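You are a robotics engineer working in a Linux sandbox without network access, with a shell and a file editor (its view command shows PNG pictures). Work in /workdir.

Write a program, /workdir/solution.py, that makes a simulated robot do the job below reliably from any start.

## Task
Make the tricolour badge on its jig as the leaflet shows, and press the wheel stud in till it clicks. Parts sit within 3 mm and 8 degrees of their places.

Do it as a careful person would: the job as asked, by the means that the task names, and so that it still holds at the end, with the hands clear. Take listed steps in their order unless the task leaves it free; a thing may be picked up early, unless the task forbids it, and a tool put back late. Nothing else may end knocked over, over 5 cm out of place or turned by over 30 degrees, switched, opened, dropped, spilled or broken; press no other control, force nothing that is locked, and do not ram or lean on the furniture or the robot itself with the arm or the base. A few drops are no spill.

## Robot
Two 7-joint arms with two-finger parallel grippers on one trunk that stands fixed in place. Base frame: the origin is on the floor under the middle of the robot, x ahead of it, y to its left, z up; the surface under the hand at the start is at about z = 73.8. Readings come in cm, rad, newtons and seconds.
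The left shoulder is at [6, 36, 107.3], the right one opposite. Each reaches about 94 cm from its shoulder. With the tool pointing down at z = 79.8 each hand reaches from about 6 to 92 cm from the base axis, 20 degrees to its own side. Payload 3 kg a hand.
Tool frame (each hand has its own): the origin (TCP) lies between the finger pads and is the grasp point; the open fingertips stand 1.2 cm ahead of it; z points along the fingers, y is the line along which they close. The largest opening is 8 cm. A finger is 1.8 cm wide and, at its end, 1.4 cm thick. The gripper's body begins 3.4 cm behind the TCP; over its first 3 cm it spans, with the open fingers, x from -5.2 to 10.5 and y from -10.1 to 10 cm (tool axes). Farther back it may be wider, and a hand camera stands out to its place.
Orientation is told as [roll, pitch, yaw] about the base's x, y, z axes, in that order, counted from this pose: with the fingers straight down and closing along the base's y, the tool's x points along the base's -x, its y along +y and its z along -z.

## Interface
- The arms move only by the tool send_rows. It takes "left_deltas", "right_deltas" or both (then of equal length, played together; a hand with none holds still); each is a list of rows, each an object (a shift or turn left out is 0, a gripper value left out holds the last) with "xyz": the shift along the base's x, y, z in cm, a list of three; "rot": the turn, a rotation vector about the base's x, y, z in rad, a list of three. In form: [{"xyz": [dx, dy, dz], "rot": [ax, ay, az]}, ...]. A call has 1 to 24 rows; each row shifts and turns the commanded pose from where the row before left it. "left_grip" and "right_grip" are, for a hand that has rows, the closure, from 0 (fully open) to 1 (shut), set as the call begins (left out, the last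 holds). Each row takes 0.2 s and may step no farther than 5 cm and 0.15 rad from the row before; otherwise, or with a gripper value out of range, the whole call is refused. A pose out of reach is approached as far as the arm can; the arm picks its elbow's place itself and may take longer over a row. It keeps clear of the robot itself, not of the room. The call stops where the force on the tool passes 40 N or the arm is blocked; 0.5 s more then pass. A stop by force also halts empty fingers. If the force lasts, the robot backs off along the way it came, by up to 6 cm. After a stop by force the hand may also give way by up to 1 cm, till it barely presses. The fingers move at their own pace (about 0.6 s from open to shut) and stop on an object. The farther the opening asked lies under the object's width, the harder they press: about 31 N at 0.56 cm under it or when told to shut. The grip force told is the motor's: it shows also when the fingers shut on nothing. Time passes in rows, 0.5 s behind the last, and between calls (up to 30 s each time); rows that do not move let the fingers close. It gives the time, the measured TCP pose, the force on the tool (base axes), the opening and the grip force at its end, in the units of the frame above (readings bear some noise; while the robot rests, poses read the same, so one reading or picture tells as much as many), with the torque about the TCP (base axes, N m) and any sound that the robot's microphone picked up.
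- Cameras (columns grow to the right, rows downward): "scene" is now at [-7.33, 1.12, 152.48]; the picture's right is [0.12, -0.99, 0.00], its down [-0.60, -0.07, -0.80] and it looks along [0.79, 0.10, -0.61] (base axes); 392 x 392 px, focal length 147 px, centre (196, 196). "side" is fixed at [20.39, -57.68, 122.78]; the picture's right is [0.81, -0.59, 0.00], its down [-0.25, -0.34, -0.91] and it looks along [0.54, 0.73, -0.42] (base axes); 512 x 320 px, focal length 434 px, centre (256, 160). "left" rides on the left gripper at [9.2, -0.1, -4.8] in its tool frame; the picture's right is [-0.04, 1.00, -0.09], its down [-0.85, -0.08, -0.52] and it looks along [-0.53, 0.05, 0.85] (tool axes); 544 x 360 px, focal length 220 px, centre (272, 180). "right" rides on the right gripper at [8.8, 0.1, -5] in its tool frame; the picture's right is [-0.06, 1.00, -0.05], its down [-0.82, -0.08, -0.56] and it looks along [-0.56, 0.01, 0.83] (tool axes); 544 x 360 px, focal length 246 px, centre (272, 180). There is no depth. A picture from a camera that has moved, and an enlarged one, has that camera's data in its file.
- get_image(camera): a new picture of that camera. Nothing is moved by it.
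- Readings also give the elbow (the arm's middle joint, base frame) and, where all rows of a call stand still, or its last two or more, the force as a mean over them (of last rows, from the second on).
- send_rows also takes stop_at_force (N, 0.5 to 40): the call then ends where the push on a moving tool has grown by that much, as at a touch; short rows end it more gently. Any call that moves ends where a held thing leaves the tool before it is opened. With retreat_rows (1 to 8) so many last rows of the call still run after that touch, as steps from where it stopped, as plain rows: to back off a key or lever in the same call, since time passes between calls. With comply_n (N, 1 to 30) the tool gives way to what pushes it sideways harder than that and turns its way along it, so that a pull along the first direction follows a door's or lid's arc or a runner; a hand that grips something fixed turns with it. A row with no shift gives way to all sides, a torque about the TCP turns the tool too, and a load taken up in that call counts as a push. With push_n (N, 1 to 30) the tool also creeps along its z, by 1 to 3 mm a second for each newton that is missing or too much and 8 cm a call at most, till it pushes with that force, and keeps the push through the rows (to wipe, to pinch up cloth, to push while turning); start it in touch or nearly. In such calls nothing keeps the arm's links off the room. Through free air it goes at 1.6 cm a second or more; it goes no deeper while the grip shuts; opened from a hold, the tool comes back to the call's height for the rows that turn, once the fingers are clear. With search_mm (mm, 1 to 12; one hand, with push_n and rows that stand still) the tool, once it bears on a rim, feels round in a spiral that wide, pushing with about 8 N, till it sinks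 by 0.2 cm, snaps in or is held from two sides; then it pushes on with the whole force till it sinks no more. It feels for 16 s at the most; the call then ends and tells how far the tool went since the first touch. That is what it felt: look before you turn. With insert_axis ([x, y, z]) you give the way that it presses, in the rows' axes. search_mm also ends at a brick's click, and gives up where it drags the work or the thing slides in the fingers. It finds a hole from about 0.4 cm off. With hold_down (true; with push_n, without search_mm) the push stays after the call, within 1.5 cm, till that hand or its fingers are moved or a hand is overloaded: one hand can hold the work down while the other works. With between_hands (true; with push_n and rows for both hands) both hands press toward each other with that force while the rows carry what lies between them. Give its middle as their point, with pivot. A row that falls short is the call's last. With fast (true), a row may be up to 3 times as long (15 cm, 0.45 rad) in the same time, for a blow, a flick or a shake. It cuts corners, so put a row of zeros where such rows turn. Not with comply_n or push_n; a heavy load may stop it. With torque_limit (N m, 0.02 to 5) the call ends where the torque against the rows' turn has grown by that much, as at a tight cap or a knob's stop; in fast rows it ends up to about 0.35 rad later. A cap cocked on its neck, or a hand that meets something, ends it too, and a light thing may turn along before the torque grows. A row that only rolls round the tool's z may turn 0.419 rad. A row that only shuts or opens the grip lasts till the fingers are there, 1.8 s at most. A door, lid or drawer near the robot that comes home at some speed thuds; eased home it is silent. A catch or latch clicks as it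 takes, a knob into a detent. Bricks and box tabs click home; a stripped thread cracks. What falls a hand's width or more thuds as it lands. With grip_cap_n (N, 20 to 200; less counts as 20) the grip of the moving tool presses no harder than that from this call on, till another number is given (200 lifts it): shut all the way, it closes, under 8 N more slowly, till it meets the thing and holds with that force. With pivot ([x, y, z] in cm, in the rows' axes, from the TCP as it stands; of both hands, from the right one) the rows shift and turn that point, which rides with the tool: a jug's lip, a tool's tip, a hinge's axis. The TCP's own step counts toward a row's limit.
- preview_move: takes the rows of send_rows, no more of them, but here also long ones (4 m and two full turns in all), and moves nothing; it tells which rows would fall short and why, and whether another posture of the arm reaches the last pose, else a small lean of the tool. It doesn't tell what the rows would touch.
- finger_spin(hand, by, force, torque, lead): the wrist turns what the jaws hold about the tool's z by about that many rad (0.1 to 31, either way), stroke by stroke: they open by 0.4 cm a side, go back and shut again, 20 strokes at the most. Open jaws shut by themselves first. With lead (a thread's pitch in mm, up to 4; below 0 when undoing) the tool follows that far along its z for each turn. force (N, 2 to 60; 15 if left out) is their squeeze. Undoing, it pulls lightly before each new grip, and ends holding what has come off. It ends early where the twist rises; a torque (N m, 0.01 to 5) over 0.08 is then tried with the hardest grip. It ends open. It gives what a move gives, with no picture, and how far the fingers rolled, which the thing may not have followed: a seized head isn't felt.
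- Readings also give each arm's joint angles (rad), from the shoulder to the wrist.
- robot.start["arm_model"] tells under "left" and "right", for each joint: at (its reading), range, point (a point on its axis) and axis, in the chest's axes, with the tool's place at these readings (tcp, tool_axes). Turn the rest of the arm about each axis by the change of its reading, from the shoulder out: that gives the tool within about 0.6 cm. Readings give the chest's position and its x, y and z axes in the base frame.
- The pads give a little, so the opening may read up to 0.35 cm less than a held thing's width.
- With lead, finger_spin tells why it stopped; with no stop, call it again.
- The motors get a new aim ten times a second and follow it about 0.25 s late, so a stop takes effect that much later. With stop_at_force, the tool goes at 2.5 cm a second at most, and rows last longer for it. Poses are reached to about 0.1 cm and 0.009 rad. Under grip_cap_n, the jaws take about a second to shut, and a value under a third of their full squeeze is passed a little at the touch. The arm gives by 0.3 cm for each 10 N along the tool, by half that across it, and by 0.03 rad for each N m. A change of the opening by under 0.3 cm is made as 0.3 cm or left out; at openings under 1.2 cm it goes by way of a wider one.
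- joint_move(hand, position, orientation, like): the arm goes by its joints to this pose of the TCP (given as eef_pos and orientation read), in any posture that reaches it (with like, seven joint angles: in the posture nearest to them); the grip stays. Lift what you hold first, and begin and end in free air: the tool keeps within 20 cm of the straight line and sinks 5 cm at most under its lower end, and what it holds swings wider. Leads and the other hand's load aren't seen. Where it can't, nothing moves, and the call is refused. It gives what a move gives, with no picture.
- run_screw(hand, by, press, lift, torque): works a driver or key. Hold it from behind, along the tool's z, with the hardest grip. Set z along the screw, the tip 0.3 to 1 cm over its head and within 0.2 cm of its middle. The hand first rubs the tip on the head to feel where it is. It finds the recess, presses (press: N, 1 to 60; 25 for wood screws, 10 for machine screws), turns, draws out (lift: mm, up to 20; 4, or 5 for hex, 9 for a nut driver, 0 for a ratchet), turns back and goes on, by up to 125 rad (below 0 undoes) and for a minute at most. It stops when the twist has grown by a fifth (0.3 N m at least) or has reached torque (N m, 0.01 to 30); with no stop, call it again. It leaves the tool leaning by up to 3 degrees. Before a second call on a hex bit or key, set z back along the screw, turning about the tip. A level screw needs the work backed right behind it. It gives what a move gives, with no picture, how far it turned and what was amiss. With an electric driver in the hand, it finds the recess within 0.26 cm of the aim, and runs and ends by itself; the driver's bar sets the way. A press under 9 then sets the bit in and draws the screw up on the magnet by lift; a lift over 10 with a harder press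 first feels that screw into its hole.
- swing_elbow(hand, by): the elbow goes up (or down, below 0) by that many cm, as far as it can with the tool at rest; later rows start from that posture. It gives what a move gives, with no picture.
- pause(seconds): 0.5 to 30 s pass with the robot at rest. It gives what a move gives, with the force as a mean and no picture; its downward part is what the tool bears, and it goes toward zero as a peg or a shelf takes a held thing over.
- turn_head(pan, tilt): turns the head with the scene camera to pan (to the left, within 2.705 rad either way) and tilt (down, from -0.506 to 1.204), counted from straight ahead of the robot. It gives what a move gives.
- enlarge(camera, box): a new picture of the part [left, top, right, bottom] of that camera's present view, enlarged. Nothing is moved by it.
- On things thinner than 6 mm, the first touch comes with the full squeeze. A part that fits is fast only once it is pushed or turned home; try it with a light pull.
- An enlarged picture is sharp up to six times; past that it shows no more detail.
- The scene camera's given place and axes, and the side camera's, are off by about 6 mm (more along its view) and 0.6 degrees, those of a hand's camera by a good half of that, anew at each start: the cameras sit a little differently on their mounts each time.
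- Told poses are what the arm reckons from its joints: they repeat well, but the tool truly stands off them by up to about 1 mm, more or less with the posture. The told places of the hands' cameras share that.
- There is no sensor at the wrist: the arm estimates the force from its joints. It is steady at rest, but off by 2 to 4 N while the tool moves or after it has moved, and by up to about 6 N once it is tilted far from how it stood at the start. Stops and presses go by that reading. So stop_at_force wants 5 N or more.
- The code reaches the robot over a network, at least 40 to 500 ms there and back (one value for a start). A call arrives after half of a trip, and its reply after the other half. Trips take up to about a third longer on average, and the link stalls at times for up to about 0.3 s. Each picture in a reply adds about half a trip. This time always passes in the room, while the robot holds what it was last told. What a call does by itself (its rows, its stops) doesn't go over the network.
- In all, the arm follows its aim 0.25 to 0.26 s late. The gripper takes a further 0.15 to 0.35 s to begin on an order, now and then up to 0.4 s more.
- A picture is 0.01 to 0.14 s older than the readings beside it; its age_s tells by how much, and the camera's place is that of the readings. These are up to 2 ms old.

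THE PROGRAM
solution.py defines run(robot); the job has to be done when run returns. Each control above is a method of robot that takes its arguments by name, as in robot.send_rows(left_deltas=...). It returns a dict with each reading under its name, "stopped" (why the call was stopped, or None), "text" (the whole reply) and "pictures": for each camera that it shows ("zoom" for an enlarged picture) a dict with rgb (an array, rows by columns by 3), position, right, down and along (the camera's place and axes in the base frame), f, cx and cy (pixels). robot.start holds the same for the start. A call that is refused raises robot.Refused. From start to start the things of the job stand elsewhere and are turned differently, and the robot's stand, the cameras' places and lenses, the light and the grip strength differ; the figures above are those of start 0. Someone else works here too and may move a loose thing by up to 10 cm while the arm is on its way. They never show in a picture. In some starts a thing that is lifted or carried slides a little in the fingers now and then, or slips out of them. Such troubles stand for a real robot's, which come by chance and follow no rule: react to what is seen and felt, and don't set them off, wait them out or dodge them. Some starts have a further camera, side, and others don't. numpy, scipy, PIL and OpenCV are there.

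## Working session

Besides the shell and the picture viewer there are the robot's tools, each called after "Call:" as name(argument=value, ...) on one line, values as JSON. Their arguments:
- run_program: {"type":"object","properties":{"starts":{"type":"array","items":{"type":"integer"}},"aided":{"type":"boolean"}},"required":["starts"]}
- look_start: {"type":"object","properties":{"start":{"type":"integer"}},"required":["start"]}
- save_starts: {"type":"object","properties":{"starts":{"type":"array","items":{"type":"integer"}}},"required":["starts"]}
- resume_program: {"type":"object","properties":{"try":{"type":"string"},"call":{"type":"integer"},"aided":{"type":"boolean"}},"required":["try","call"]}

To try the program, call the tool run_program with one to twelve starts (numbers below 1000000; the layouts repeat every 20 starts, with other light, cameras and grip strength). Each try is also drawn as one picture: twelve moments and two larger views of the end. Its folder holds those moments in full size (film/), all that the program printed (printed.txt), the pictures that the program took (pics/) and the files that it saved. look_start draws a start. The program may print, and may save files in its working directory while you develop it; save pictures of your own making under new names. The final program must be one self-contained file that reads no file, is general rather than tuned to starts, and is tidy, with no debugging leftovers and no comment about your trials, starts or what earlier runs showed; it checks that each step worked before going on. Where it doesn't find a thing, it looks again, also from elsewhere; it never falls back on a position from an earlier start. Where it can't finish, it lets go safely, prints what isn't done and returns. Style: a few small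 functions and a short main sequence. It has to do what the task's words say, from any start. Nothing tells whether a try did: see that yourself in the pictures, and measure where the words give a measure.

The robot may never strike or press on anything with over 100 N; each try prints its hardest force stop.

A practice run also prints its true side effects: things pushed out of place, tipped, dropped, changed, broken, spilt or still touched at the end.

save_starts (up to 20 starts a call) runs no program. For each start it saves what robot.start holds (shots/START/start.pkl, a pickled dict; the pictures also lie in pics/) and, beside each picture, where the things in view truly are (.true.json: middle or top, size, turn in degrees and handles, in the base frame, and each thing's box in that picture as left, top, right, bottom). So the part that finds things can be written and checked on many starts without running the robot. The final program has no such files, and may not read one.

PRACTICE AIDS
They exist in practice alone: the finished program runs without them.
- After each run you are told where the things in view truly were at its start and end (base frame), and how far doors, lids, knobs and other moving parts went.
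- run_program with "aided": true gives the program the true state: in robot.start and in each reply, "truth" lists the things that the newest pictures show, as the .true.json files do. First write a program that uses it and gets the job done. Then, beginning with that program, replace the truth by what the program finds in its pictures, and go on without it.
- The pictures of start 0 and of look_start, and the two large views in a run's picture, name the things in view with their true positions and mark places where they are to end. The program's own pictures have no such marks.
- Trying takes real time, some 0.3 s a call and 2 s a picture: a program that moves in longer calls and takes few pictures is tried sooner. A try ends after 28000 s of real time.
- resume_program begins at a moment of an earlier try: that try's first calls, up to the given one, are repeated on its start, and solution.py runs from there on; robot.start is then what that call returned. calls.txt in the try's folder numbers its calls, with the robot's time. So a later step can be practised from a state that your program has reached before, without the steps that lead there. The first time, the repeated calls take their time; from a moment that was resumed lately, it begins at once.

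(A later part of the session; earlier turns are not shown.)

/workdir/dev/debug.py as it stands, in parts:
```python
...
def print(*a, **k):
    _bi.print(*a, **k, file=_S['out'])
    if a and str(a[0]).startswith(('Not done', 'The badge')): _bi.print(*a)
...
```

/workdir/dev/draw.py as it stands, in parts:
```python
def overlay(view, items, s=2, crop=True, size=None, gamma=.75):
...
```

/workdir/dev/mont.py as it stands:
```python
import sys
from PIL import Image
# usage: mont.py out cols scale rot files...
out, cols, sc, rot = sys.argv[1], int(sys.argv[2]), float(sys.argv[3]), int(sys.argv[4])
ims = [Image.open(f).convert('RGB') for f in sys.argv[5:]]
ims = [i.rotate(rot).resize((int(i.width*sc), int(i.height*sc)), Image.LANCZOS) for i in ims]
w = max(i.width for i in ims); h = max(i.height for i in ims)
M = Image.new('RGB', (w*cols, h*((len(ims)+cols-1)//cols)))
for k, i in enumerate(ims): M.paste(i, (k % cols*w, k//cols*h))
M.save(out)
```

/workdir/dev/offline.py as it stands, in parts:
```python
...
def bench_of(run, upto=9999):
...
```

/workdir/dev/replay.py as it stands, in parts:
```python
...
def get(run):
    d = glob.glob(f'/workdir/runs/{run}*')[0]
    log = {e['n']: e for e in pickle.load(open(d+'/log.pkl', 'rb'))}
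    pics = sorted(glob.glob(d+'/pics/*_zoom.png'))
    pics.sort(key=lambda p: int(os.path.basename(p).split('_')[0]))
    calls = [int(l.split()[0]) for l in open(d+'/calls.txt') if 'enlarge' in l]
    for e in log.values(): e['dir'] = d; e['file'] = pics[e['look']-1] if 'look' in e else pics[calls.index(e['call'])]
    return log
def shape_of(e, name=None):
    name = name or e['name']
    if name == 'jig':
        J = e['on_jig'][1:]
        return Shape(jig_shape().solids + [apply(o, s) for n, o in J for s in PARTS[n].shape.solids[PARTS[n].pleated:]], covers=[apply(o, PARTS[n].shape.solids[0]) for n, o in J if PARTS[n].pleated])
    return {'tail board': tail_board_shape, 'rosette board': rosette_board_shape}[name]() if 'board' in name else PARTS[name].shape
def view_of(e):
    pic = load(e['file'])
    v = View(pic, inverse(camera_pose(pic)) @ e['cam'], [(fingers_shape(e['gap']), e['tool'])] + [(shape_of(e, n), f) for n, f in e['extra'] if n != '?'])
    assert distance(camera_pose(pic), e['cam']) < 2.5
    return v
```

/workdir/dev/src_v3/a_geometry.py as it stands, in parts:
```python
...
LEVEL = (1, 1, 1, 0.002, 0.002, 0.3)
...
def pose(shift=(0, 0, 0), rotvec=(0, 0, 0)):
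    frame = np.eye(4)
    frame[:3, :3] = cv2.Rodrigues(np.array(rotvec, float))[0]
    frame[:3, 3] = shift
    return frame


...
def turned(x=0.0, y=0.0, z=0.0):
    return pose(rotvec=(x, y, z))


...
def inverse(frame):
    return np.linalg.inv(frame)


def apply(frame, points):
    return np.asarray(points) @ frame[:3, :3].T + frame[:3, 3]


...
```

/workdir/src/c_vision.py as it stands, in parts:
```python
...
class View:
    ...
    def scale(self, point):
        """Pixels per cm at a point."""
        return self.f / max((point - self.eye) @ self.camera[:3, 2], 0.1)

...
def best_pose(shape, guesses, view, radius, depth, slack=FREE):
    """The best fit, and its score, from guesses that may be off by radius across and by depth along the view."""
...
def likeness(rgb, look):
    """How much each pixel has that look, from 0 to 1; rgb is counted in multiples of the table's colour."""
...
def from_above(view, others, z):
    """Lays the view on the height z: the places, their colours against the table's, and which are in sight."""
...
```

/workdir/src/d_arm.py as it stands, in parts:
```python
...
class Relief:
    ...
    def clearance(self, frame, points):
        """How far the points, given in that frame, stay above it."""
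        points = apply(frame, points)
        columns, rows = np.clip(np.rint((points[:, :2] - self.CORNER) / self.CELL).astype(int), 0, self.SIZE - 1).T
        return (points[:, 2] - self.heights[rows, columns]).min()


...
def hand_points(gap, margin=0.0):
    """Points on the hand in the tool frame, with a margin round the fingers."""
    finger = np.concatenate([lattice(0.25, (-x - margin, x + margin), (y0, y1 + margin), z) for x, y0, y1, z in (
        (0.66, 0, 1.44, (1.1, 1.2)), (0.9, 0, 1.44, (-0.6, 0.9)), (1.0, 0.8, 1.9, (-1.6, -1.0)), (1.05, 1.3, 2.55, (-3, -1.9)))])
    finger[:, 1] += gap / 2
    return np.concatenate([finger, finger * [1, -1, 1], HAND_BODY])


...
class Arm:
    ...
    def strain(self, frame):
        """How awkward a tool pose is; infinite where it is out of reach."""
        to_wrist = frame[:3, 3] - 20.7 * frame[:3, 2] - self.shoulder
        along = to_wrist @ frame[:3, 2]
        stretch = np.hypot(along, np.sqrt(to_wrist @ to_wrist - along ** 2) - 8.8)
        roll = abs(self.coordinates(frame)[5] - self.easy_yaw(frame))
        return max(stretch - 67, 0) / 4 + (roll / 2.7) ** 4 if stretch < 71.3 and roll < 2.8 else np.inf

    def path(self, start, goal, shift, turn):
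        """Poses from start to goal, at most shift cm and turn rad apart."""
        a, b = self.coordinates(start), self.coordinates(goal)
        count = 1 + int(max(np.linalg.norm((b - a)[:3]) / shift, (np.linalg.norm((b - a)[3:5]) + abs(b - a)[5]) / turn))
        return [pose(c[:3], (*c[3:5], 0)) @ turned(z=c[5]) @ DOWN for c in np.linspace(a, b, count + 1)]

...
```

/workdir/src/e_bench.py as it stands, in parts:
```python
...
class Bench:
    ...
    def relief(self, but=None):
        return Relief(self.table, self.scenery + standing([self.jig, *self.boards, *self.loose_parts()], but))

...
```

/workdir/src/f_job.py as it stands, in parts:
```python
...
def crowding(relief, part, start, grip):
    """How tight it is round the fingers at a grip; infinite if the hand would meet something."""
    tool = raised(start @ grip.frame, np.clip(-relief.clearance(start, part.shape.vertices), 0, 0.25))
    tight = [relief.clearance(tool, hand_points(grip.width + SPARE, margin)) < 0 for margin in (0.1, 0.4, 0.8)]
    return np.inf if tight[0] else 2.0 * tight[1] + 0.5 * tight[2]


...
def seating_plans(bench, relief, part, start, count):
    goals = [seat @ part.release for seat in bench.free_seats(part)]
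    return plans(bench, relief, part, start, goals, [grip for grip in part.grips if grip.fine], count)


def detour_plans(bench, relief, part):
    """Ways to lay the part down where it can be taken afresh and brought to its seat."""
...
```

Call:
run_program(starts=[20,23,25,27])

```text
start 20: the program ran to its end; ended at 537 s after 360 calls; force stops 0; side effects: none; picture: runs/019_start20/film.png
truly, at the start (base frame, cm): badge back middle [79.6, 25.0, 76.8], turned -149.0 degrees; badge tail middle [66.9, 29.0, 76.7], turned -111.0 degrees; badge tail middle [66.0, 24.6, 76.7], turned -99.0 degrees; badge tail middle [68.0, 34.0, 76.7], turned -100.0 degrees; pleated fan middle [66.0, -5.9, 76.9], turned -81.0 degrees; pleated fan middle [72.7, -4.9, 76.9], turned -81.0 degrees; pleated fan middle [79.4, -3.8, 76.9], turned -81.0 degrees; large rosette middle [65.4, -20.0, 76.3], turned 54.0 degrees; small rosette middle [78.7, -12.2, 76.3], turned -122.0 degrees; wheel stud middle [85.5, -17.9, 76.0], turned -17.0 degrees; rosette board middle [73.6, -9.6, 76.6], turned -81.0 degrees; badge jig middle [71.7, 9.8, 76.9], turned -90.0 degrees; tail board middle [71.0, 28.7, 75.7], turned -99.0 degrees
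truly, at the end (base frame, cm): badge back middle [76.3, 9.9, 78.6], turned -90.0 degrees; badge tail middle [54.8, 29.4, 74.9], turned -99.0 degrees; badge tail middle [67.8, 18.2, 74.9], turned 89.0 degrees; badge tail middle [69.4, 6.7, 78.7], turned -75.0 degrees; pleated fan middle [66.0, -5.9, 76.9], turned -81.0 degrees; pleated fan middle [72.7, -4.9, 76.9], turned -81.0 degrees; pleated fan middle [79.4, -3.8, 76.9], turned -81.0 degrees; large rosette middle [65.4, -20.0, 76.3], turned 54.0 degrees; small rosette middle [78.7, -12.2, 76.3], turned -122.0 degrees; wheel stud middle [85.5, -17.9, 76.0], turned -17.0 degrees; tail board middle [71.0, 28.7, 75.7], turned -99.0 degrees
Not done: the white tail isn't in its place.

start 23: the program ran to its end; ended at 609 s after 358 calls; force stops 0; side effects: none; picture: runs/019_start23/film.png
truly, at the start (base frame, cm): badge back middle [75.9, 8.9, 75.8], turned 59.0 degrees; badge tail middle [62.9, 13.7, 76.0], turned -99.0 degrees; badge tail middle [63.2, 19.0, 76.0], turned -88.0 degrees; badge tail middle [63.2, 9.2, 76.0], turned -91.0 degrees; pleated fan middle [57.4, -20.5, 76.2], turned -94.0 degrees; pleated fan middle [64.2, -21.0, 76.2], turned -94.0 degrees; pleated fan middle [70.9, -21.5, 76.2], turned -94.0 degrees; large rosette middle [55.1, -33.9, 75.6], turned 35.0 degrees; small rosette middle [69.6, -33.4, 75.6], turned -92.0 degrees; wheel stud middle [75.9, -33.2, 74.9], turned -154.0 degrees; rosette board middle [64.0, -25.8, 75.9], turned -94.0 degrees; tail board middle [67.6, 14.0, 75.0], turned -91.0 degrees; badge jig middle [66.0, -6.6, 76.2], turned -93.0 degrees
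truly, at the end (base frame, cm): badge back middle [70.6, -6.8, 77.9], turned -93.0 degrees; badge tail middle [71.8, 2.5, 74.2], turned -75.0 degrees; badge tail middle [63.1, -6.5, 78.0], turned -93.0 degrees; badge tail middle [63.6, -9.5, 78.0], turned -79.0 degrees; pleated fan middle [57.4, -20.5, 76.2], turned -94.0 degrees; pleated fan middle [64.2, -21.0, 76.2], turned -94.0 degrees; pleated fan middle [70.9, -21.5, 76.2], turned -94.0 degrees; large rosette middle [55.1, -33.9, 75.6], turned 35.0 degrees; small rosette middle [69.6, -33.4, 75.6], turned -92.0 degrees; wheel stud middle [75.9, -33.2, 74.9], turned -154.0 degrees; rosette board middle [64.0, -25.8, 75.9], turned -94.0 degrees; white t-shirt middle [68.5, -61.0, 77.9], its own corners (two of the hem, then the upper outer ends) [[68.7, -54.8, 74.6], [68.9, -61.2, 74.6], [58.9, -64.6, 74.6], [76.4, -56.4, 74.6]], the middle of its top edge [67.8, -70.1, 74.8], 19% lying open; tail board middle [57.8, 13.0, 75.0], turned -99.0 degrees
Not done: the orange tail isn't in its place.

start 25: the program ran to its end; ended at 488 s after 277 calls; force stops 0; side effects: none; picture: runs/019_start25/film.png
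truly, at the start (base frame, cm): badge back middle [71.9, 15.3, 74.7], turned -101.0 degrees; badge tail middle [57.6, 25.4, 75.0], turned -92.0 degrees; badge tail middle [58.6, 15.8, 75.0], turned -87.0 degrees; badge tail middle [58.5, 20.7, 75.0], turned -86.0 degrees; pleated fan middle [52.2, -11.5, 75.2], turned -110.0 degrees; pleated fan middle [59.0, -11.5, 75.2], turned -120.0 degrees; pleated fan middle [65.8, -11.5, 75.2], turned -113.0 degrees; large rosette middle [52.8, -24.7, 74.7], turned 97.0 degrees; small rosette middle [62.2, -27.4, 73.8], turned -177.0 degrees; wheel stud middle [68.4, -23.2, 75.1], turned 127.0 degrees; rosette board middle [59.2, -16.3, 74.9], turned -90.0 degrees; tail board middle [62.6, 20.9, 73.9], turned -87.0 degrees; badge jig middle [62.2, 2.9, 75.2], turned -89.0 degrees; white t-shirt middle [65.2, -53.3, 76.9], its own corners (two of the hem, then the upper outer ends) [[65.3, -47.1, 73.6], [65.6, -53.4, 73.6], [55.7, -57.1, 73.6], [73.1, -48.5, 73.6]], the middle of its top edge [64.7, -62.3, 73.8], 19% lying open; laundry tray middle [64.6, -53.2, 75.8], turned -91.0 degrees; badge leaflet middle [89.4, 5.4, 86.3], turned -89.0 degrees
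truly, at the end (base frame, cm): badge back middle [66.8, 2.9, 76.9], turned -89.0 degrees; badge tail middle [57.6, 25.4, 75.0], turned -92.0 degrees; badge tail middle [50.8, 11.2, 73.2], turned 88.0 degrees; badge tail middle [60.0, -0.2, 76.9], turned -75.0 degrees; pleated fan middle [52.2, -11.5, 75.2], turned -110.0 degrees; pleated fan middle [59.0, -11.5, 75.2], turned -120.0 degrees; pleated fan middle [65.8, -11.5, 75.2], turned -113.0 degrees; large rosette middle [52.8, -24.7, 74.7], turned 97.0 degrees; small rosette middle [62.2, -27.4, 73.8], turned -177.0 degrees; wheel stud middle [68.4, -23.2, 75.1], turned 127.0 degrees; white t-shirt middle [65.2, -53.3, 76.9], its own corners (two of the hem, then the upper outer ends) [[65.3, -47.1, 73.6], [65.6, -53.4, 73.6], [55.7, -57.1, 73.6], [73.1, -48.5, 73.6]], the middle of its top edge [64.7, -62.3, 73.8], 19% lying open; laundry tray middle [64.6, -53.2, 75.8], turned -91.0 degrees; tail board middle [62.6, 20.9, 73.9], turned -87.0 degrees; rosette board middle [59.2, -16.3, 74.9], turned -90.0 degrees; flag middle [70.0, 55.9, 74.9], its own corners [[67.1, 48.3, 73.5], [64.2, 58.0, 73.1], [64.8, 64.6, 73.1], [79.6, 52.4, 73.2]], 36% lying open
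Not done: the white tail isn't in its place.

start 27: the program ran to its end; ended at 1032 s after 564 calls; force stops 0; side effects: none; picture: runs/019_start27/film.png
truly, at the start (base frame, cm): badge back middle [74.2, 24.4, 75.0], turned 96.0 degrees; badge tail middle [60.8, 23.9, 75.4], turned 68.0 degrees; badge tail middle [60.2, 19.3, 75.4], turned 64.0 degrees; badge tail middle [59.8, 14.0, 75.4], turned -94.0 degrees; pleated fan middle [49.8, -18.0, 75.6], turned -82.0 degrees; pleated fan middle [56.5, -17.2, 75.6], turned -82.0 degrees; pleated fan middle [63.1, -16.0, 75.6], turned -29.0 degrees; large rosette middle [48.4, -28.0, 75.2], turned 23.0 degrees; small rosette middle [58.5, -30.4, 75.0], turned -145.0 degrees; wheel stud middle [69.5, -26.1, 75.6], turned 24.0 degrees; tail board middle [64.4, 18.5, 74.4], turned -99.0 degrees; rosette board middle [57.3, -21.9, 75.3], turned -83.0 degrees; badge jig middle [63.1, -0.2, 75.6], turned -95.0 degrees; white t-shirt middle [60.8, -57.0, 77.3], its own corners (two of the hem, then the upper outer ends) [[61.4, -50.8, 74.0], [61.2, -57.2, 74.0], [51.0, -59.9, 74.0], [69.0, -53.0, 74.0]], the middle of its top edge [59.5, -66.0, 74.2], 19% lying open; badge leaflet middle [87.8, -13.1, 86.7], turned -91.0 degrees; laundry tray middle [60.2, -56.8, 76.2], turned -96.0 degrees
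truly, at the end (base frame, cm): badge back middle [67.6, -0.6, 77.3], turned -95.0 degrees; badge tail middle [61.1, 3.1, 77.4], turned -109.0 degrees; badge tail middle [60.2, 0.1, 77.4], turned -94.0 degrees; badge tail middle [60.5, -3.0, 77.4], turned -81.0 degrees; pleated fan middle [70.7, -0.9, 78.0], turned -93.0 degrees; pleated fan middle [66.8, -2.6, 78.0], turned 142.0 degrees; pleated fan middle [67.2, 1.5, 78.0], turned 23.0 degrees; large rosette middle [68.2, -0.7, 78.4], turned 35.0 degrees; small rosette middle [68.2, -0.7, 79.1], turned -128.0 degrees; wheel stud middle [68.3, -0.7, 78.9], turned -84.0 degrees; white t-shirt middle [60.8, -57.0, 77.3], its own corners (two of the hem, then the upper outer ends) [[61.4, -50.8, 74.0], [61.2, -57.2, 74.0], [51.0, -59.9, 74.0], [69.0, -53.0, 74.0]], the middle of its top edge [59.5, -66.0, 74.2], 19% lying open; rosette board middle [57.3, -21.9, 75.3], turned -82.0 degrees; laundry tray middle [60.2, -56.8, 76.2], turned -96.0 degrees; tail board middle [64.4, 18.5, 74.4], turned -99.0 degrees
The badge is made and its stud has clicked in.
```

```bash
cd /workdir && python dev/brief.py 019 'NONE|NOTSEAT|!!|i\(.*i\(|real|Error|stop|PRESS|DRAG|OVERT|none' | cut -c1-230; ls runs/019_start20/film
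```

```text
== 019_start20
[38] back left c0.49 #20:0.54 !! DRILL #21:0.63 #22:0.43 pv pv pv pv
[84] green tail left c0.60 #34:0.58 !! DRILL #35:0.47 #36:0.67
PLAN none green tail
[102] DRAG green tail c0 #37:0.65
[111] DRAG green tail c0 !! no hand can get at it #38:0.49 #39:0.65
[153] DRAG green tail c0 #50:0.69
[162] DRAG green tail c0 #51:0.64
[195] white tail left c0.54 #63:0.7 !! it isn't where it was #64:0.5 #65:0.58
[207] white tail left c1.66 #66:0.73 !! DRILL #67:0.52 #68NONE(tail board 0.34) #69:0.57 #70NONE(white tail 0.18) #71:0.74
PLAN none white tail
[230] DRAG white tail c0 !! no hand can get at it #72:0.51 #73:0.74
[251] DRAG white tail c0 [255]stop #78:0.76
[288] DRAG white tail c0 [292]stop #87:0.76
[311] DRAG white tail c0 [315]stop #92:0.75
[327] DRAG white tail c0 [331]stop #95:0.77
[350] DRAG white tail c0 [354]stop #100:0.76
[359] DRAG white tail c0 !! no hand can get at it
real 457 cpu 73
repeats [6, 12]
== 019_start23
[43] back left c4.30 #19:0.55 !! DRILL #20:0.65 #21:0.45
[88] green tail left c0.54 #33:0.6 !! DRILL #34:0.57 #35:0.69
PLAN none green tail
[108] DRAG green tail c0 [113]stop #36:0.69
[146] white tail left c0.02 #48:0.8 !! DRILL #49:0.52 #50:0.55
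[190] orange tail left c0.03 #62:0.7 [199]F [-1.6, 0.8, -0.2]['heard: thud'] !! DRILL #63:0.51 #64:0.72
PLAN none orange tail
[210] DRAG orange tail c0 #65NONE(orange tail 0.19) #66:0.46
[220] DRAG orange tail c0 #67:0.75
[229] DRAG orange tail c0 !! no hand can get at it #68:0.52 #69:0.75
[357] DRAG orange tail c0 !! no hand can get at it
real 498 cpu 64
repeats [16]
== 019_start25
[31] back left c1.25 #15:0.57 !! DRILL #16:0.59 #17:0.38
[73] green tail left c0.04 #29:0.68 !! DRILL #30:0.49 #31:0.74 jm
PLAN none white tail
[117] DRAG white tail c0 [121]stop #43:0.74
[128] white tail left c0.01 #44:0.72 !! DRILL #45:0.56 #46:0.36
[148] white tail right c0.45 #47NONE(white tail 0.08) !! it isn't where it was #48:0.56 #49:0.62
[160] DRAG white tail c0 #50:0.75
[171] DRAG white tail c0 !! no hand can get at it #51:0.54 #52:0.75
[276] DRAG white tail c0 !! no hand can get at it
real 405 cpu 65
repeats [15]
== 019_start27
[36] back left c3.35 #16:0.48 !! DRILL #17:0.69 #18:0.55 #19:0.42
[83] green tail left c0.05 #31:0.61 !! DRILL #32:0.53 #33:0.58 #34:0.73
[134] white tail right c1.81 #46:0.74 !! DRILL #47:0.5 jm #48:0.74
[180] orange tail left c1.54 #60:0.61 !! DRILL jm #61:0.53 #62:0.64 #63:0.69
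PLAN none orange tail
[204] DRAG orange tail c0 #64:0.69
[213] DRAG orange tail c0 #65:0.67 pv pv pv
[260] fan right c0.56 #85:0.65 !! DRILL #86:0.46 #87:0.58 #88:0.52
[305] fan right c0.28 #100:0.63 !! DRILL #101:0.44 #102NONE(fan 0.17) #103:0.57
[399] large rosette right c0.31 #138:0.68 !! DRILL #139:0.45 #140NONE(large rosette 0.25) #141:0.58
[419] large rosette right c0.34 #142:0.69 #144NONE(jig 0.35) i(.07,-.18,.15|1,-1|j.34) S(.17,-.03|0,-0|j.37) OK
[443] small rosette right c0.31 #154:0.67 !! DRILL #155:0.43 #156:0.62 #157NONE(small rosette 0.21) #158:0.52
[466] small rosette right c0.32 #159:0.68 #162NONE(jig 0.24) i(.03,-.16,.08|0,0|j.36h.5) S(.07,-.02|0,1|j.39h.54) OK
PLAN none wheel stud
[492] wheel stud right c7.50 #176:0.7 !! DRILL #177:0.43 #178:0.37
[511] wheel stud right c2.46 #179:0.63 !! it isn't where it was #180:0.45 #181:0.59
[523] wheel stud right c6.35 #182:0.69 #187:0.44 #190:0.44 S(.09,.14|0,-1|j.39h.44) OK [560]F [-3.0, -4.0, 16.6]['heard: snap'] PRESS True
real 1177 cpu 294
repeats [2]
00_0s.png
01_24s.png
02_49s.png
03_78s.png
04_107s.png
05_137s.png
06_173s.png
07_218s.png
08_272s.png
09_358s.png
10_447s.png
11_537s.png
```

```bash
cd /workdir && for s in 20 23 25; do ls runs/019_start$s/pics/*zoom.png | sort -t/ -k4 -n | tail -2 | head -1; done > /tmp/l; python dev/mont.py /tmp/m.png 3 1 1 $(cat /tmp/l); grep -n "DRAG" -A5 runs/019_start20/log.txt | sed -n 1,60p | cut -c1-170
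```

```text
87:PLAN [102] DRAG green tail cost 0
88-     [105] t=150.6 left 1 rows {'grip_cap_n': 20, 'left_grip': 1.0} -> [68.43 26.88 83.08] F [2.1, -1.8, 1.3] gap 0.0  
89-     [106] t=153.8 left 13 rows {'stop_at_force': 8} -> [68.43 26.89 78.05] F [1.6, -0.8, 2.0] gap 0.0  
90-     feel error [ 0.05  0.    0.01 -0.02  0.25  0.02]
91-     [107] t=155.7 left 6 rows {'push_n': 6} -> [67.57 26.39 77.71] F [1.3, -1.3, 2.2] gap 0.0  
92-  #037 move_part/find green tail: [0.23 0.65] [72.84 25.86 75.94] tilt 0.0 yaw -8.5 d [ 0.63 -0.25 -0.11]
--
95:PLAN [111] DRAG green tail cost 0
96-green tail: no hand can get at it; trying again
97-  #038 look_afresh/find jig: [0.49] [76.9   9.79 78.15] tilt 0.0 yaw 0.5 d [ 0.01 -0.03 -0.  ]
98-  #039 look_afresh/find green tail: [0.65] [72.85 25.85 75.9 ] tilt 0.0 yaw -8.5 d [ 0.   -0.01 -0.04]
99-PLAN none green tail
100-PLAN none green tail
101:PLAN [118] DRAG green tail cost 0
102-green tail: no hand can get at it; trying again
103-  #040 look_afresh/find jig: [0.47 0.47] [76.87  9.82 78.12] tilt 0.1 yaw 0.5 d [-0.03  0.02 -0.03]
104-  #041 look_afresh/find green tail: [0.65] [72.85 25.84 75.9 ] tilt 0.0 yaw -8.5 d [ 0.01 -0.01  0.  ]
105-PLAN none green tail
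106-PLAN none green tail
107:PLAN [125] DRAG green tail cost 0
108-green tail: no hand can get at it; trying again
109-  #042 look_afresh/find jig: [0.48] [76.89  9.8  78.16] tilt 0.0 yaw 0.5 d [ 0.02 -0.02  0.04]
110-  #043 look_afresh/find green tail: [0.66] [72.82 25.83 75.92] tilt 0.0 yaw -8.5 d [-0.03 -0.01  0.02]
111-PLAN none green tail
112-PLAN none green tail
113:PLAN [132] DRAG green tail cost 0
114-green tail: no hand can get at it; trying again
115-  #044 look_afresh/find jig: [0.48] [76.89  9.81 78.13] tilt 0.0 yaw 0.6 d [ 0.    0.01 -0.03]
116-  #045 look_afresh/find green tail: [0.58] [72.86 25.85 75.93] tilt 0.0 yaw -8.5 d [0.04 0.02 0.01]
117-PLAN none green tail
118-PLAN none green tail
119:PLAN [139] DRAG green tail cost 0
120-green tail: no hand can get at it; trying again
121-  #046 look_afresh/find jig: [0.48 0.48] [76.89  9.81 78.13] tilt 0.0 yaw 0.6 d [-0.    0.    0.01]
122-  #047 look_afresh/find green tail: [0.65] [72.86 25.84 75.9 ] tilt 0.0 yaw -8.5 d [ 0.   -0.   -0.03]
123-PLAN none green tail
124-PLAN none green tail
125:PLAN [146] DRAG green tail cost 0
126-green tail: no hand can get at it; trying again
127-  #048 look_afresh/find jig: [0.47 0.47] [76.87  9.79 78.14] tilt 0.0 yaw 0.5 d [-0.02 -0.02  0.  ]
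128-  #049 look_afresh/find green tail: [0.65] [72.77 25.85 75.96] tilt 0.9 yaw -8.4 d [-0.09  0.    0.06]
129-PLAN none green tail
130-PLAN none green tail
131:PLAN [153] DRAG green tail cost 0
132-     [156] t=232.9 left 1 rows {'grip_cap_n': 20, 'left_grip': 1.0} -> [68.1  26.56 82.61] F [1.4, -1.6, 1.8] gap 0.0  
133-     [157] t=236.2 left 13 rows {'stop_at_force': 8} -> [68.12 26.54 77.55] F [-0.1, -0.9, 2.3] gap 0.0  
134-     feel error [ 0.01  0.01 -0.02 -0.22  0.06 -0.11]
135-     [158] t=238.5 left 8 rows {'push_n': 6} -> [66.16 26.55 77.41] F [2.2, -1.2, 3.6] gap 0.0  
136-  #050 move_part/find green tail: [0.69] [70.8  25.86 75.95] tilt 0.0 yaw -8.5 d [ 0.03  0.02 -0.  ]
--
139:PLAN [162] DRAG green tail cost 0
140-     [165] t=247.9 left 1 rows {'grip_cap_n': 20, 'left_grip': 1.0} -> [66.25 26.79 82.4 ] F [3.4, -0.5, 1.5] gap 0.0  
141-     [166] t=251.1 left 13 rows {'stop_at_force': 8} -> [66.21 26.8  77.53] F [1.3, -0.9, 1.8] gap 0.0  
142-     feel error [ 0.01  0.04  0.09 -0.15  0.21  0.26]
143-     [167] t=256.4 left 23 rows {'push_n': 6} -> [55.35 28.62 77.01] F [1.7, -0.9, 2.0] gap 0.0  
144-  #051 move_part/find green tail: [0.64] [60.99 27.53 75.76] tilt 4.7 yaw -8.8 d [ 1.02 -0.24 -0.19]
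--
201:PLAN [230] DRAG white tail cost 0
202-white tail: no hand can get at it; trying again
203-  #072 look_afresh/find jig: [0.51] [76.89  9.83 78.18] tilt 0.1 yaw 0.6 d [ 0.01  0.01 -0.  ]
```

View /tmp/m.png

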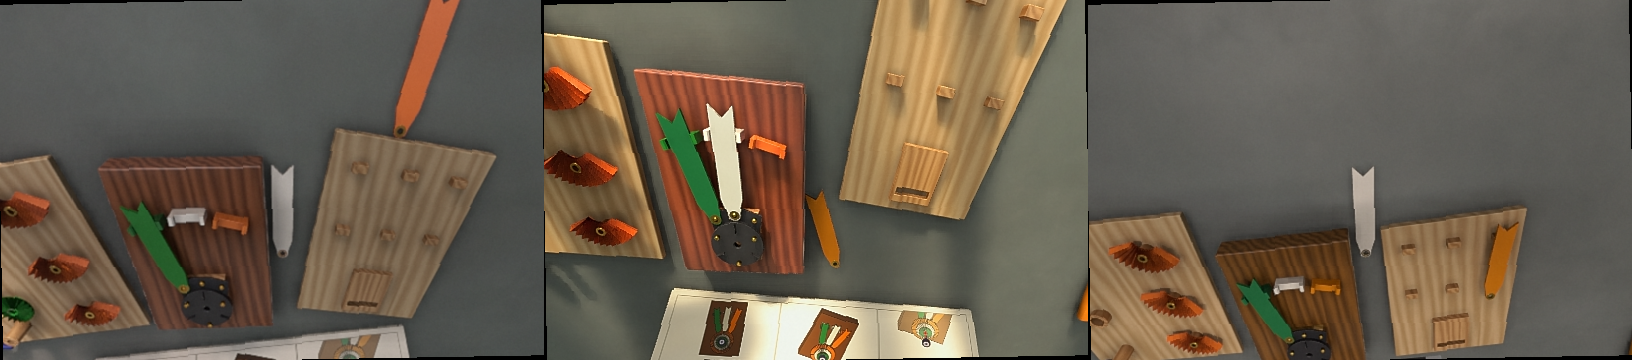

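```bash
cd /workdir && cat > /tmp/g.py <<'EOF'
exec(open('/workdir/dev/offline.py').read())
for run, n, k in (('019_start25', 52, 2), ('019_start23', 69, 3), ('019_start20', 73, 2), ('019_start20', 39, 1)):
    b, L = bench_of(run, n); p = b.parts[k]; r = b.relief(p)
    print(run, p.pose[:3,3], 'table', b.table, r.clearance(p.pose, p.shape.vertices), 'in jig', apply(inverse(b.jig.pose), apply(p.pose, [(0,0,0), (-10,0,0)])).ravel())
    for g in p.grips[::26]:
        T = p.pose @ g.frame; pts = apply(T, hand_points(3.0, .1))
        c, w = np.rint((pts[:, :2] - r.CORNER) / r.CELL).astype(int).T; cl = pts[:, 2] - r.heights[w, c]; i = cl.argmin()
        print('  ', g.frame[:3,3], crowding(r, p, p.pose, g), [round(a.strain(T @ turned(z=z)),1) for a in b.arms for z in (0, np.pi)], cl[i].round(2), hand_points(3.0, .1)[i], pts[i])
    print(len(seating_plans(b, r, p, p.pose, 10)), len(list(detour_plans(b, r, p))))
    cv2.imwrite(f'/tmp/r{run[-2:]}_{n}.png', np.clip((b.relief().heights - b.table)*45, 0, 255).astype('u1').T[::-1, ::-1][300:900, 400:1000])
EOF
python /tmp/g.py; python dev/mont.py /tmp/m.png 4 0.7 0 /tmp/r25_52.png /tmp/r23_69.png /tmp/r20_73.png /tmp/r20_39.png
```

```text
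019_start25 [55.94 11.07 72.29] table 73.03919428473519 -0.7518070963405847 in jig [-11.12   8.39  -4.26 -21.1    8.97  -4.28]
   [-5.7   0.    1.23] inf [np.float64(0.0), inf, np.float64(0.1), np.float64(0.1)] -0.72 [-0.76 -3.04  1.2 ] [50.89  8.22 72.32]
   [-4.6   0.    1.23] inf [np.float64(0.0), inf, np.float64(0.1), np.float64(0.1)] -3.42 [-0.76 -3.04  1.2 ] [51.99  8.18 72.32]
   [-9.    0.    1.23] inf [np.float64(0.0), inf, np.float64(0.2), np.float64(0.1)] -0.72 [-0.76 -3.04  1.2 ] [47.59  8.35 72.32]
0 0
019_start23 [76.72  3.85 73.36] table 74.1134452752528 -3.53101243700668 in jig [ 4.88 10.84 -4.22 -4.64  7.78 -4.42]
   [-5.7   0.    1.23] inf [np.float64(0.0), inf, np.float64(0.3), np.float64(0.6)] -3.41 [ 0.76 -2.38  1.2 ] [71.13 -0.15 73.41]
   [-4.6   0.    1.23] inf [np.float64(0.0), inf, np.float64(0.5), np.float64(0.9)] -3.36 [ 0.76 -2.82  1.2 ] [72.3  -0.28 73.46]
   [-9.    0.    1.23] inf [np.float64(0.0), inf, np.float64(0.0), np.float64(0.4)] -3.53 [ 0.76 -1.5   1.2 ] [67.71 -0.18 73.29]
0 0
019_start20 [72.55 18.18 74.26] table 74.67559122501358 -0.4150034402263998 in jig [ -4.25   8.39  -3.92 -14.25   8.65  -3.93]
   [-5.7   0.    1.23] inf [np.float64(0.0), np.float64(0.9), inf, inf] -3.11 [-0.76 -3.04  1.2 ] [67.56 15.22 74.29]
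   [-4.6   0.    1.23] inf [np.float64(0.0), np.float64(0.9), inf, inf] -3.11 [-0.76 -3.04  1.2 ] [68.66 15.2  74.29]
   [-9.    0.    1.23] inf [np.float64(0.0), np.float64(0.9), np.float64(1.2), np.float64(1.2)] -3.11 [ 0.11 -3.04  1.2 ] [63.39 15.29 74.29]
0 0
019_start20 [72.85 25.85 75.9 ] table 74.64830345960515 -0.8621487086091122 in jig [ -3.9   16.1   -2.25 -13.78  17.66  -2.26]
   [-5.7   0.    1.23] inf [np.float64(0.0), np.float64(0.6), inf, inf] -0.82 [-0.76  1.72  1.2 ] [68.21 28.28 75.93]
   [-4.6   0.    1.23] inf [np.float64(0.0), np.float64(0.6), inf, inf] -0.82 [-0.76  1.72  1.2 ] [69.3  28.12 75.93]
   [-9.    0.    1.23] inf [np.float64(0.0), np.float64(0.6), inf, inf] -0.82 [-0.76  2.16  1.2 ] [65.01 29.2  75.93]
0 0
```

View /tmp/m.png

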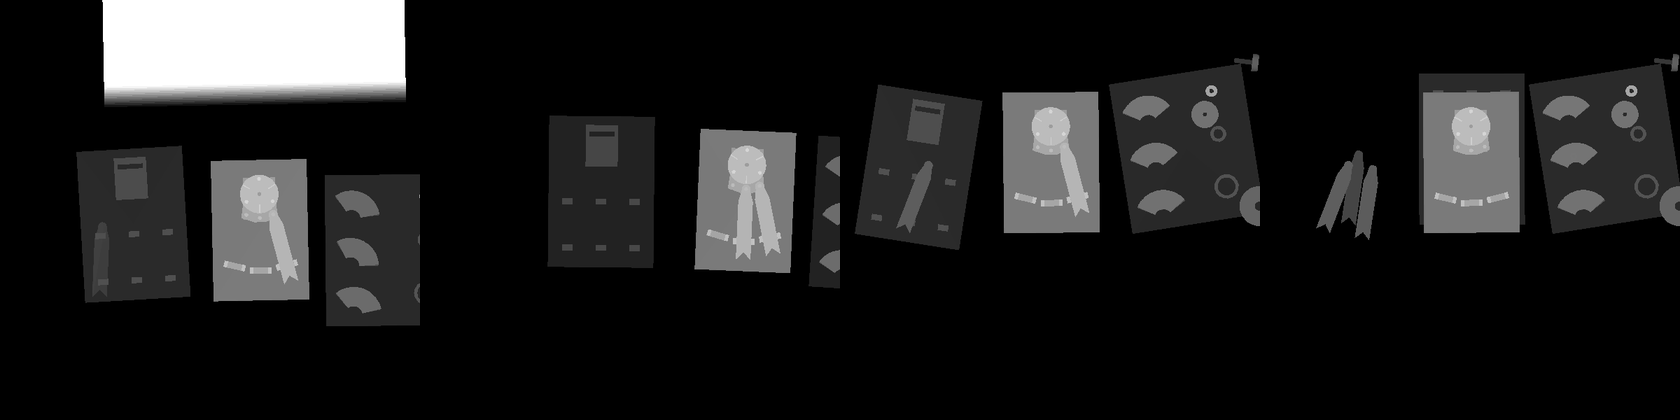

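```bash
cd /workdir && grep -h "leaflet" runs/019*/log.txt runs/018*/log.txt; cat > /tmp/g.py <<'EOF'
exec(open('/workdir/dev/offline.py').read())
ims=[]
for run, n, z in (('019_start25', 52, 73.04), ('019_start23', 69, 74.08), ('019_start20', 73, 74.72)):
    e = get(run)[n]; v = view_of(e); sh = shape_of(e)
    for BLOOM in (2, .3, .1, .03, .001):
        T, s = best_pose(sh, [e['T']], v, 1, 1, LEVEL); print(run, BLOOM, round(T[2,3]-z, 2), round(s,2), round(v.scale(T[:3,3])))
    ims.append(overlay(v, [(sh, e['T'])], s=4, size=(500,900)))
cv2.imwrite('/tmp/m.png', np.hstack([np.pad(i, ((0,900-i.shape[0]),(0,0),(0,0))) for i in ims])[..., ::-1])
EOF
python /tmp/g.py
```

```text
leaflet []
leaflet []
leaflet ['[80.01  4.25 73.  ] tilt 0.0 yaw 1.0']
leaflet ['[ 78.42 -12.48  73.51] tilt 0.0 yaw -2.0']
leaflet []
leaflet ['[84.52  0.1  74.66] tilt 0.0 yaw -8.0']
leaflet []
leaflet ['[87.52 -3.64 73.04] tilt 0.0 yaw -10.0']
019_start25 2 -0.76 0.75 22
019_start25 0.3 -0.45 0.74 22
019_start25 0.1 -0.21 0.68 22
019_start25 0.03 -0.19 0.67 22
019_start25 0.001 -0.19 0.66 22
019_start23 2 -0.72 0.75 22
019_start23 0.3 -0.66 0.75 22
019_start23 0.1 -0.59 0.73 22
019_start23 0.03 -0.58 0.72 22
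019_start23 0.001 -0.58 0.72 22
019_start20 2 -0.47 0.73 21
019_start20 0.3 -0.29 0.7 22
019_start20 0.1 -0.18 0.68 22
019_start20 0.03 -0.16 0.68 22
019_start20 0.001 -0.16 0.67 22
```

View /tmp/m.png

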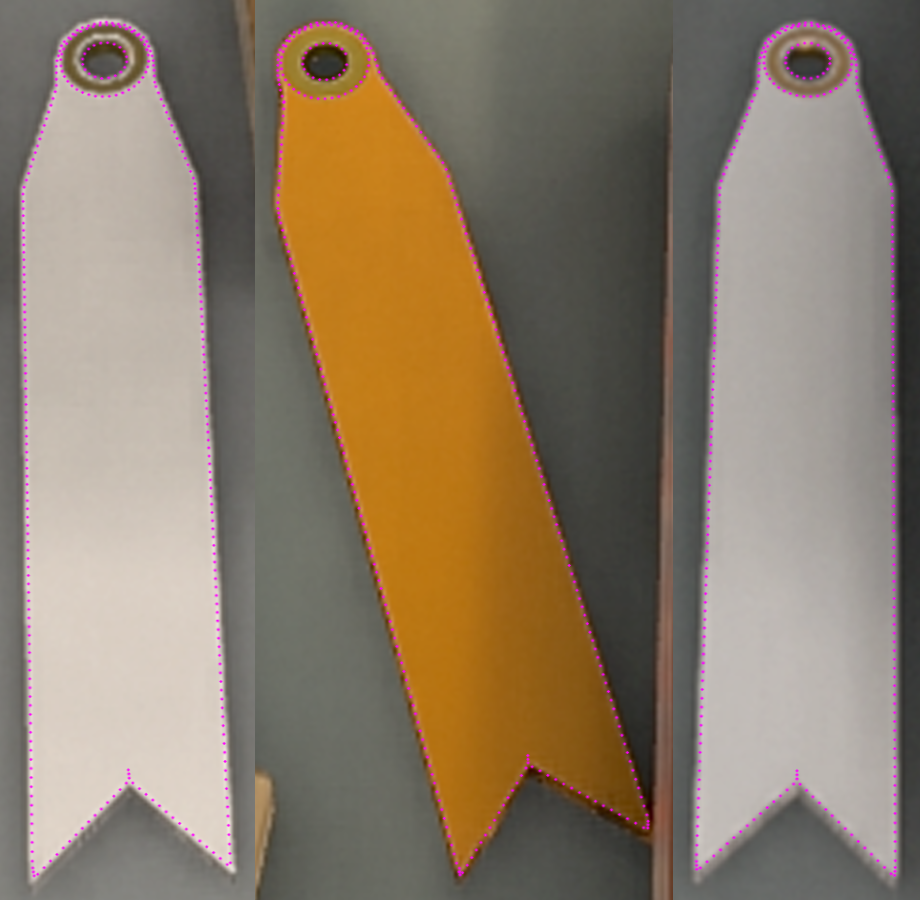

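```bash
cd /workdir && grep -A5 "PLAN \[\(251\|288\)\] DRAG" runs/019_start20/log.txt | cut -c1-150;  grep -B3 -A5 "PLAN \[\(210\|220\)\] DRAG" runs/019_start23/log.txt | grep -v none | cut -c1-150; grep -B3 -A5 "PLAN \[\(160\)\] DRAG" runs/019_start25/log.txt | grep -v none| cut -c1-150; cat > /tmp/g.py <<'EOF'
exec(open('/workdir/dev/offline.py').read())
ims=[]
for run in ('019_start20', '019_start23', '018_start34', '018_start38'):
    b, L = bench_of(run, 1); e = L[1]
    pics = sorted(glob.glob(e['dir']+'/pics/*_zoom.png'), key=lambda p: int(os.path.basename(p).split('_')[0]))
    v = view_of(dict(e, file=pics[e['look']])); places, rgb, sight = from_above(v, [], b.table+.3)
    ims.append(np.vstack([v.rgb[::-1, ::-1], cv2.resize(np.clip(rgb*90, 0, 255).transpose(1,0,2)[::-1, ::-1], (544, 290)), cv2.resize(np.dstack([255*likeness(rgb,'white')*sight]*3).transpose(1,0,2)[::-1, ::-1], (544, 290))]))
cv2.imwrite('/tmp/m.png', cv2.resize(np.hstack(ims)[..., ::-1], None, fx=.7, fy=.7, interpolation=cv2.INTER_AREA))
EOF
python /tmp/g.py
```

```text
PLAN [251] DRAG white tail cost 0
     [254] t=374.8 left 1 rows {'grip_cap_n': 20, 'left_grip': 1.0} -> [67.8  18.26 80.72] F [1.7, -2.3, 0.6] gap 0.0  
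     [255] t=378.2 left 13 rows {'stop_at_force': 8} -> [67.77 18.27 76.22] F [1.0, -1.1, 0.9] gap 0.0 STOP stopped in row 13 (left hand): the force o
     feel error [-0.09  0.03  0.44  0.11 -0.03  0.17]
     [256] t=379.9 left 5 rows {'push_n': 6} -> [67.81 18.25 76.21] F [-0.8, -0.5, 5.3] gap 0.0  
  #078 move_part/find white tail: [0.76] [72.62 18.18 74.24] tilt 0.0 yaw -0.9 d [ 0.05  0.02 -0.04]
--
PLAN [288] DRAG white tail cost 0
     [291] t=430.0 left 1 rows {'grip_cap_n': 20, 'left_grip': 1.0} -> [67.86 18.25 80.81] F [0.4, -1.0, 1.5] gap 0.0  
     [292] t=433.6 left 13 rows {'stop_at_force': 8} -> [67.92 18.22 76.21] F [1.1, -0.8, -0.5] gap 0.0 STOP stopped in row 13 (left hand): the force 
     feel error [ 0.02  0.02  0.42 -0.04 -0.17 -0.11]
     [293] t=435.3 left 5 rows {'push_n': 6} -> [67.93 18.21 76.2 ] F [0.6, 0.1, 4.9] gap 0.0  
  #087 move_part/find white tail: [0.76] [72.7  18.12 74.25] tilt 0.0 yaw -0.9 d [ 0.09 -0.   -0.03]
  #064 look_afresh/find orange tail: [0.15 0.72] [67.59  5.89 74.66] tilt 30.6 yaw -0.5 d [-0.37  2.94 -5.48]
PLAN [210] DRAG orange tail cost 0
     [213] t=330.3 left 1 rows {'grip_cap_n': 20, 'left_grip': 1.0} -> [62.89  5.93 81.66] F [-2.3, 1.5, -0.6] gap 0.0  
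     [214] t=333.5 left 13 rows {'stop_at_force': 8} -> [62.94  5.73 76.76] F [-1.9, 3.0, -0.4] gap 0.0  
     feel error [ 0.06 -0.12  0.04 -0.04  0.17 -0.1 ]
     [215] t=338.8 left 23 rows {'push_n': 6} -> [52.14  5.73 76.13] F [2.6, 1.0, 5.3] gap 0.0  
  #065 move_part/find orange tail: [0.05 0.19 0.14] NONE [46.76  8.29 74.39] tilt 6.5 yaw 171.5 d [-9.83  2.4  -0.27]
  #066 move_part/find orange tail: [0.07 0.46 0.46] [76.53  3.96 74.06] tilt 4.2 yaw 16.1 d [11.08  1.93 -1.91]
PLAN [220] DRAG orange tail cost 0
     [223] t=356.5 left 1 rows {'grip_cap_n': 20, 'left_grip': 1.0} -> [72.03  2.71 80.53] F [-1.8, 2.4, -0.7] gap 0.0  
     [224] t=359.8 left 13 rows {'stop_at_force': 8} -> [71.98  2.69 75.6 ] F [-3.8, 1.7, -1.0] gap 0.0  
     feel error [-0.02  0.03  0.02  0.3   0.04 -0.32]
     [225] t=361.4 left 5 rows {'push_n': 6} -> [72.04  2.65 75.51] F [-6.7, 1.8, 6.5] gap 0.0  
  #067 move_part/find orange tail: [0.75] [76.7   3.83 73.39] tilt 3.3 yaw 15.4 d [ 0.16 -0.13 -0.67]
  #049 look_afresh/find white tail: [0.29 0.62] [62.44 10.93 74.44] tilt 2.0 yaw -2.1 d [ 2.8   0.6  -3.94]
PLAN [160] DRAG white tail cost 0
     [164] t=294.2 right 1 rows {'grip_cap_n': 20, 'right_grip': 1.0} -> [57.8  11.17 81.01] F [1.4, 1.6, 0.2] gap 0.0  
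     [165] t=297.6 right 13 rows {'stop_at_force': 8} -> [57.83 11.18 75.99] F [1.0, 1.2, 2.2] gap 0.0  
     feel error [ 0.09  0.07 -0.08  0.06 -0.11  0.01]
     [166] t=302.9 right 23 rows {'push_n': 6} -> [46.99 11.25 74.6 ] F [4.8, 1.7, 6.9] gap 0.0  
  #050 move_part/find white tail: [0.75] [56.15 11.11 72.17] tilt 0.0 yaw -2.2 d [ 4.7   0.17 -2.27]Traceback (most recent call last):
  File "/tmp/g.py", line 6, in <module>
    v = view_of(dict(e, file=pics[e['look']])); places, rgb, sight = from_above(v, [], b.table+.3)
  File "<string>", line 27, in view_of
AssertionError
```

View /tmp/m.png

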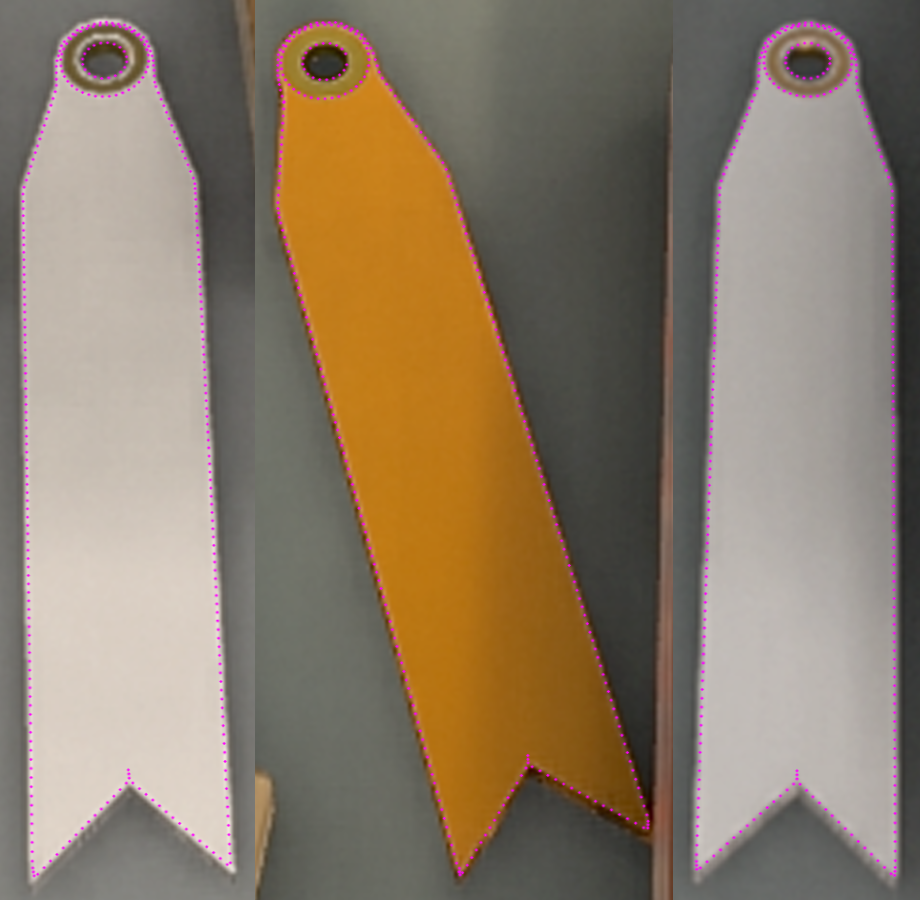

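```bash
cd /workdir && sed -i "s/v = view_of(dict(e, file=pics\[e\['look'\]\]))/v = View(load(pics[e['look']]))/" /tmp/g.py && python /tmp/g.py
```

```text
[ WARN:0@1.983] global loadsave.cpp:1063 imwrite_ Unsupported depth image for selected encoder is fallbacked to CV_8U.
```

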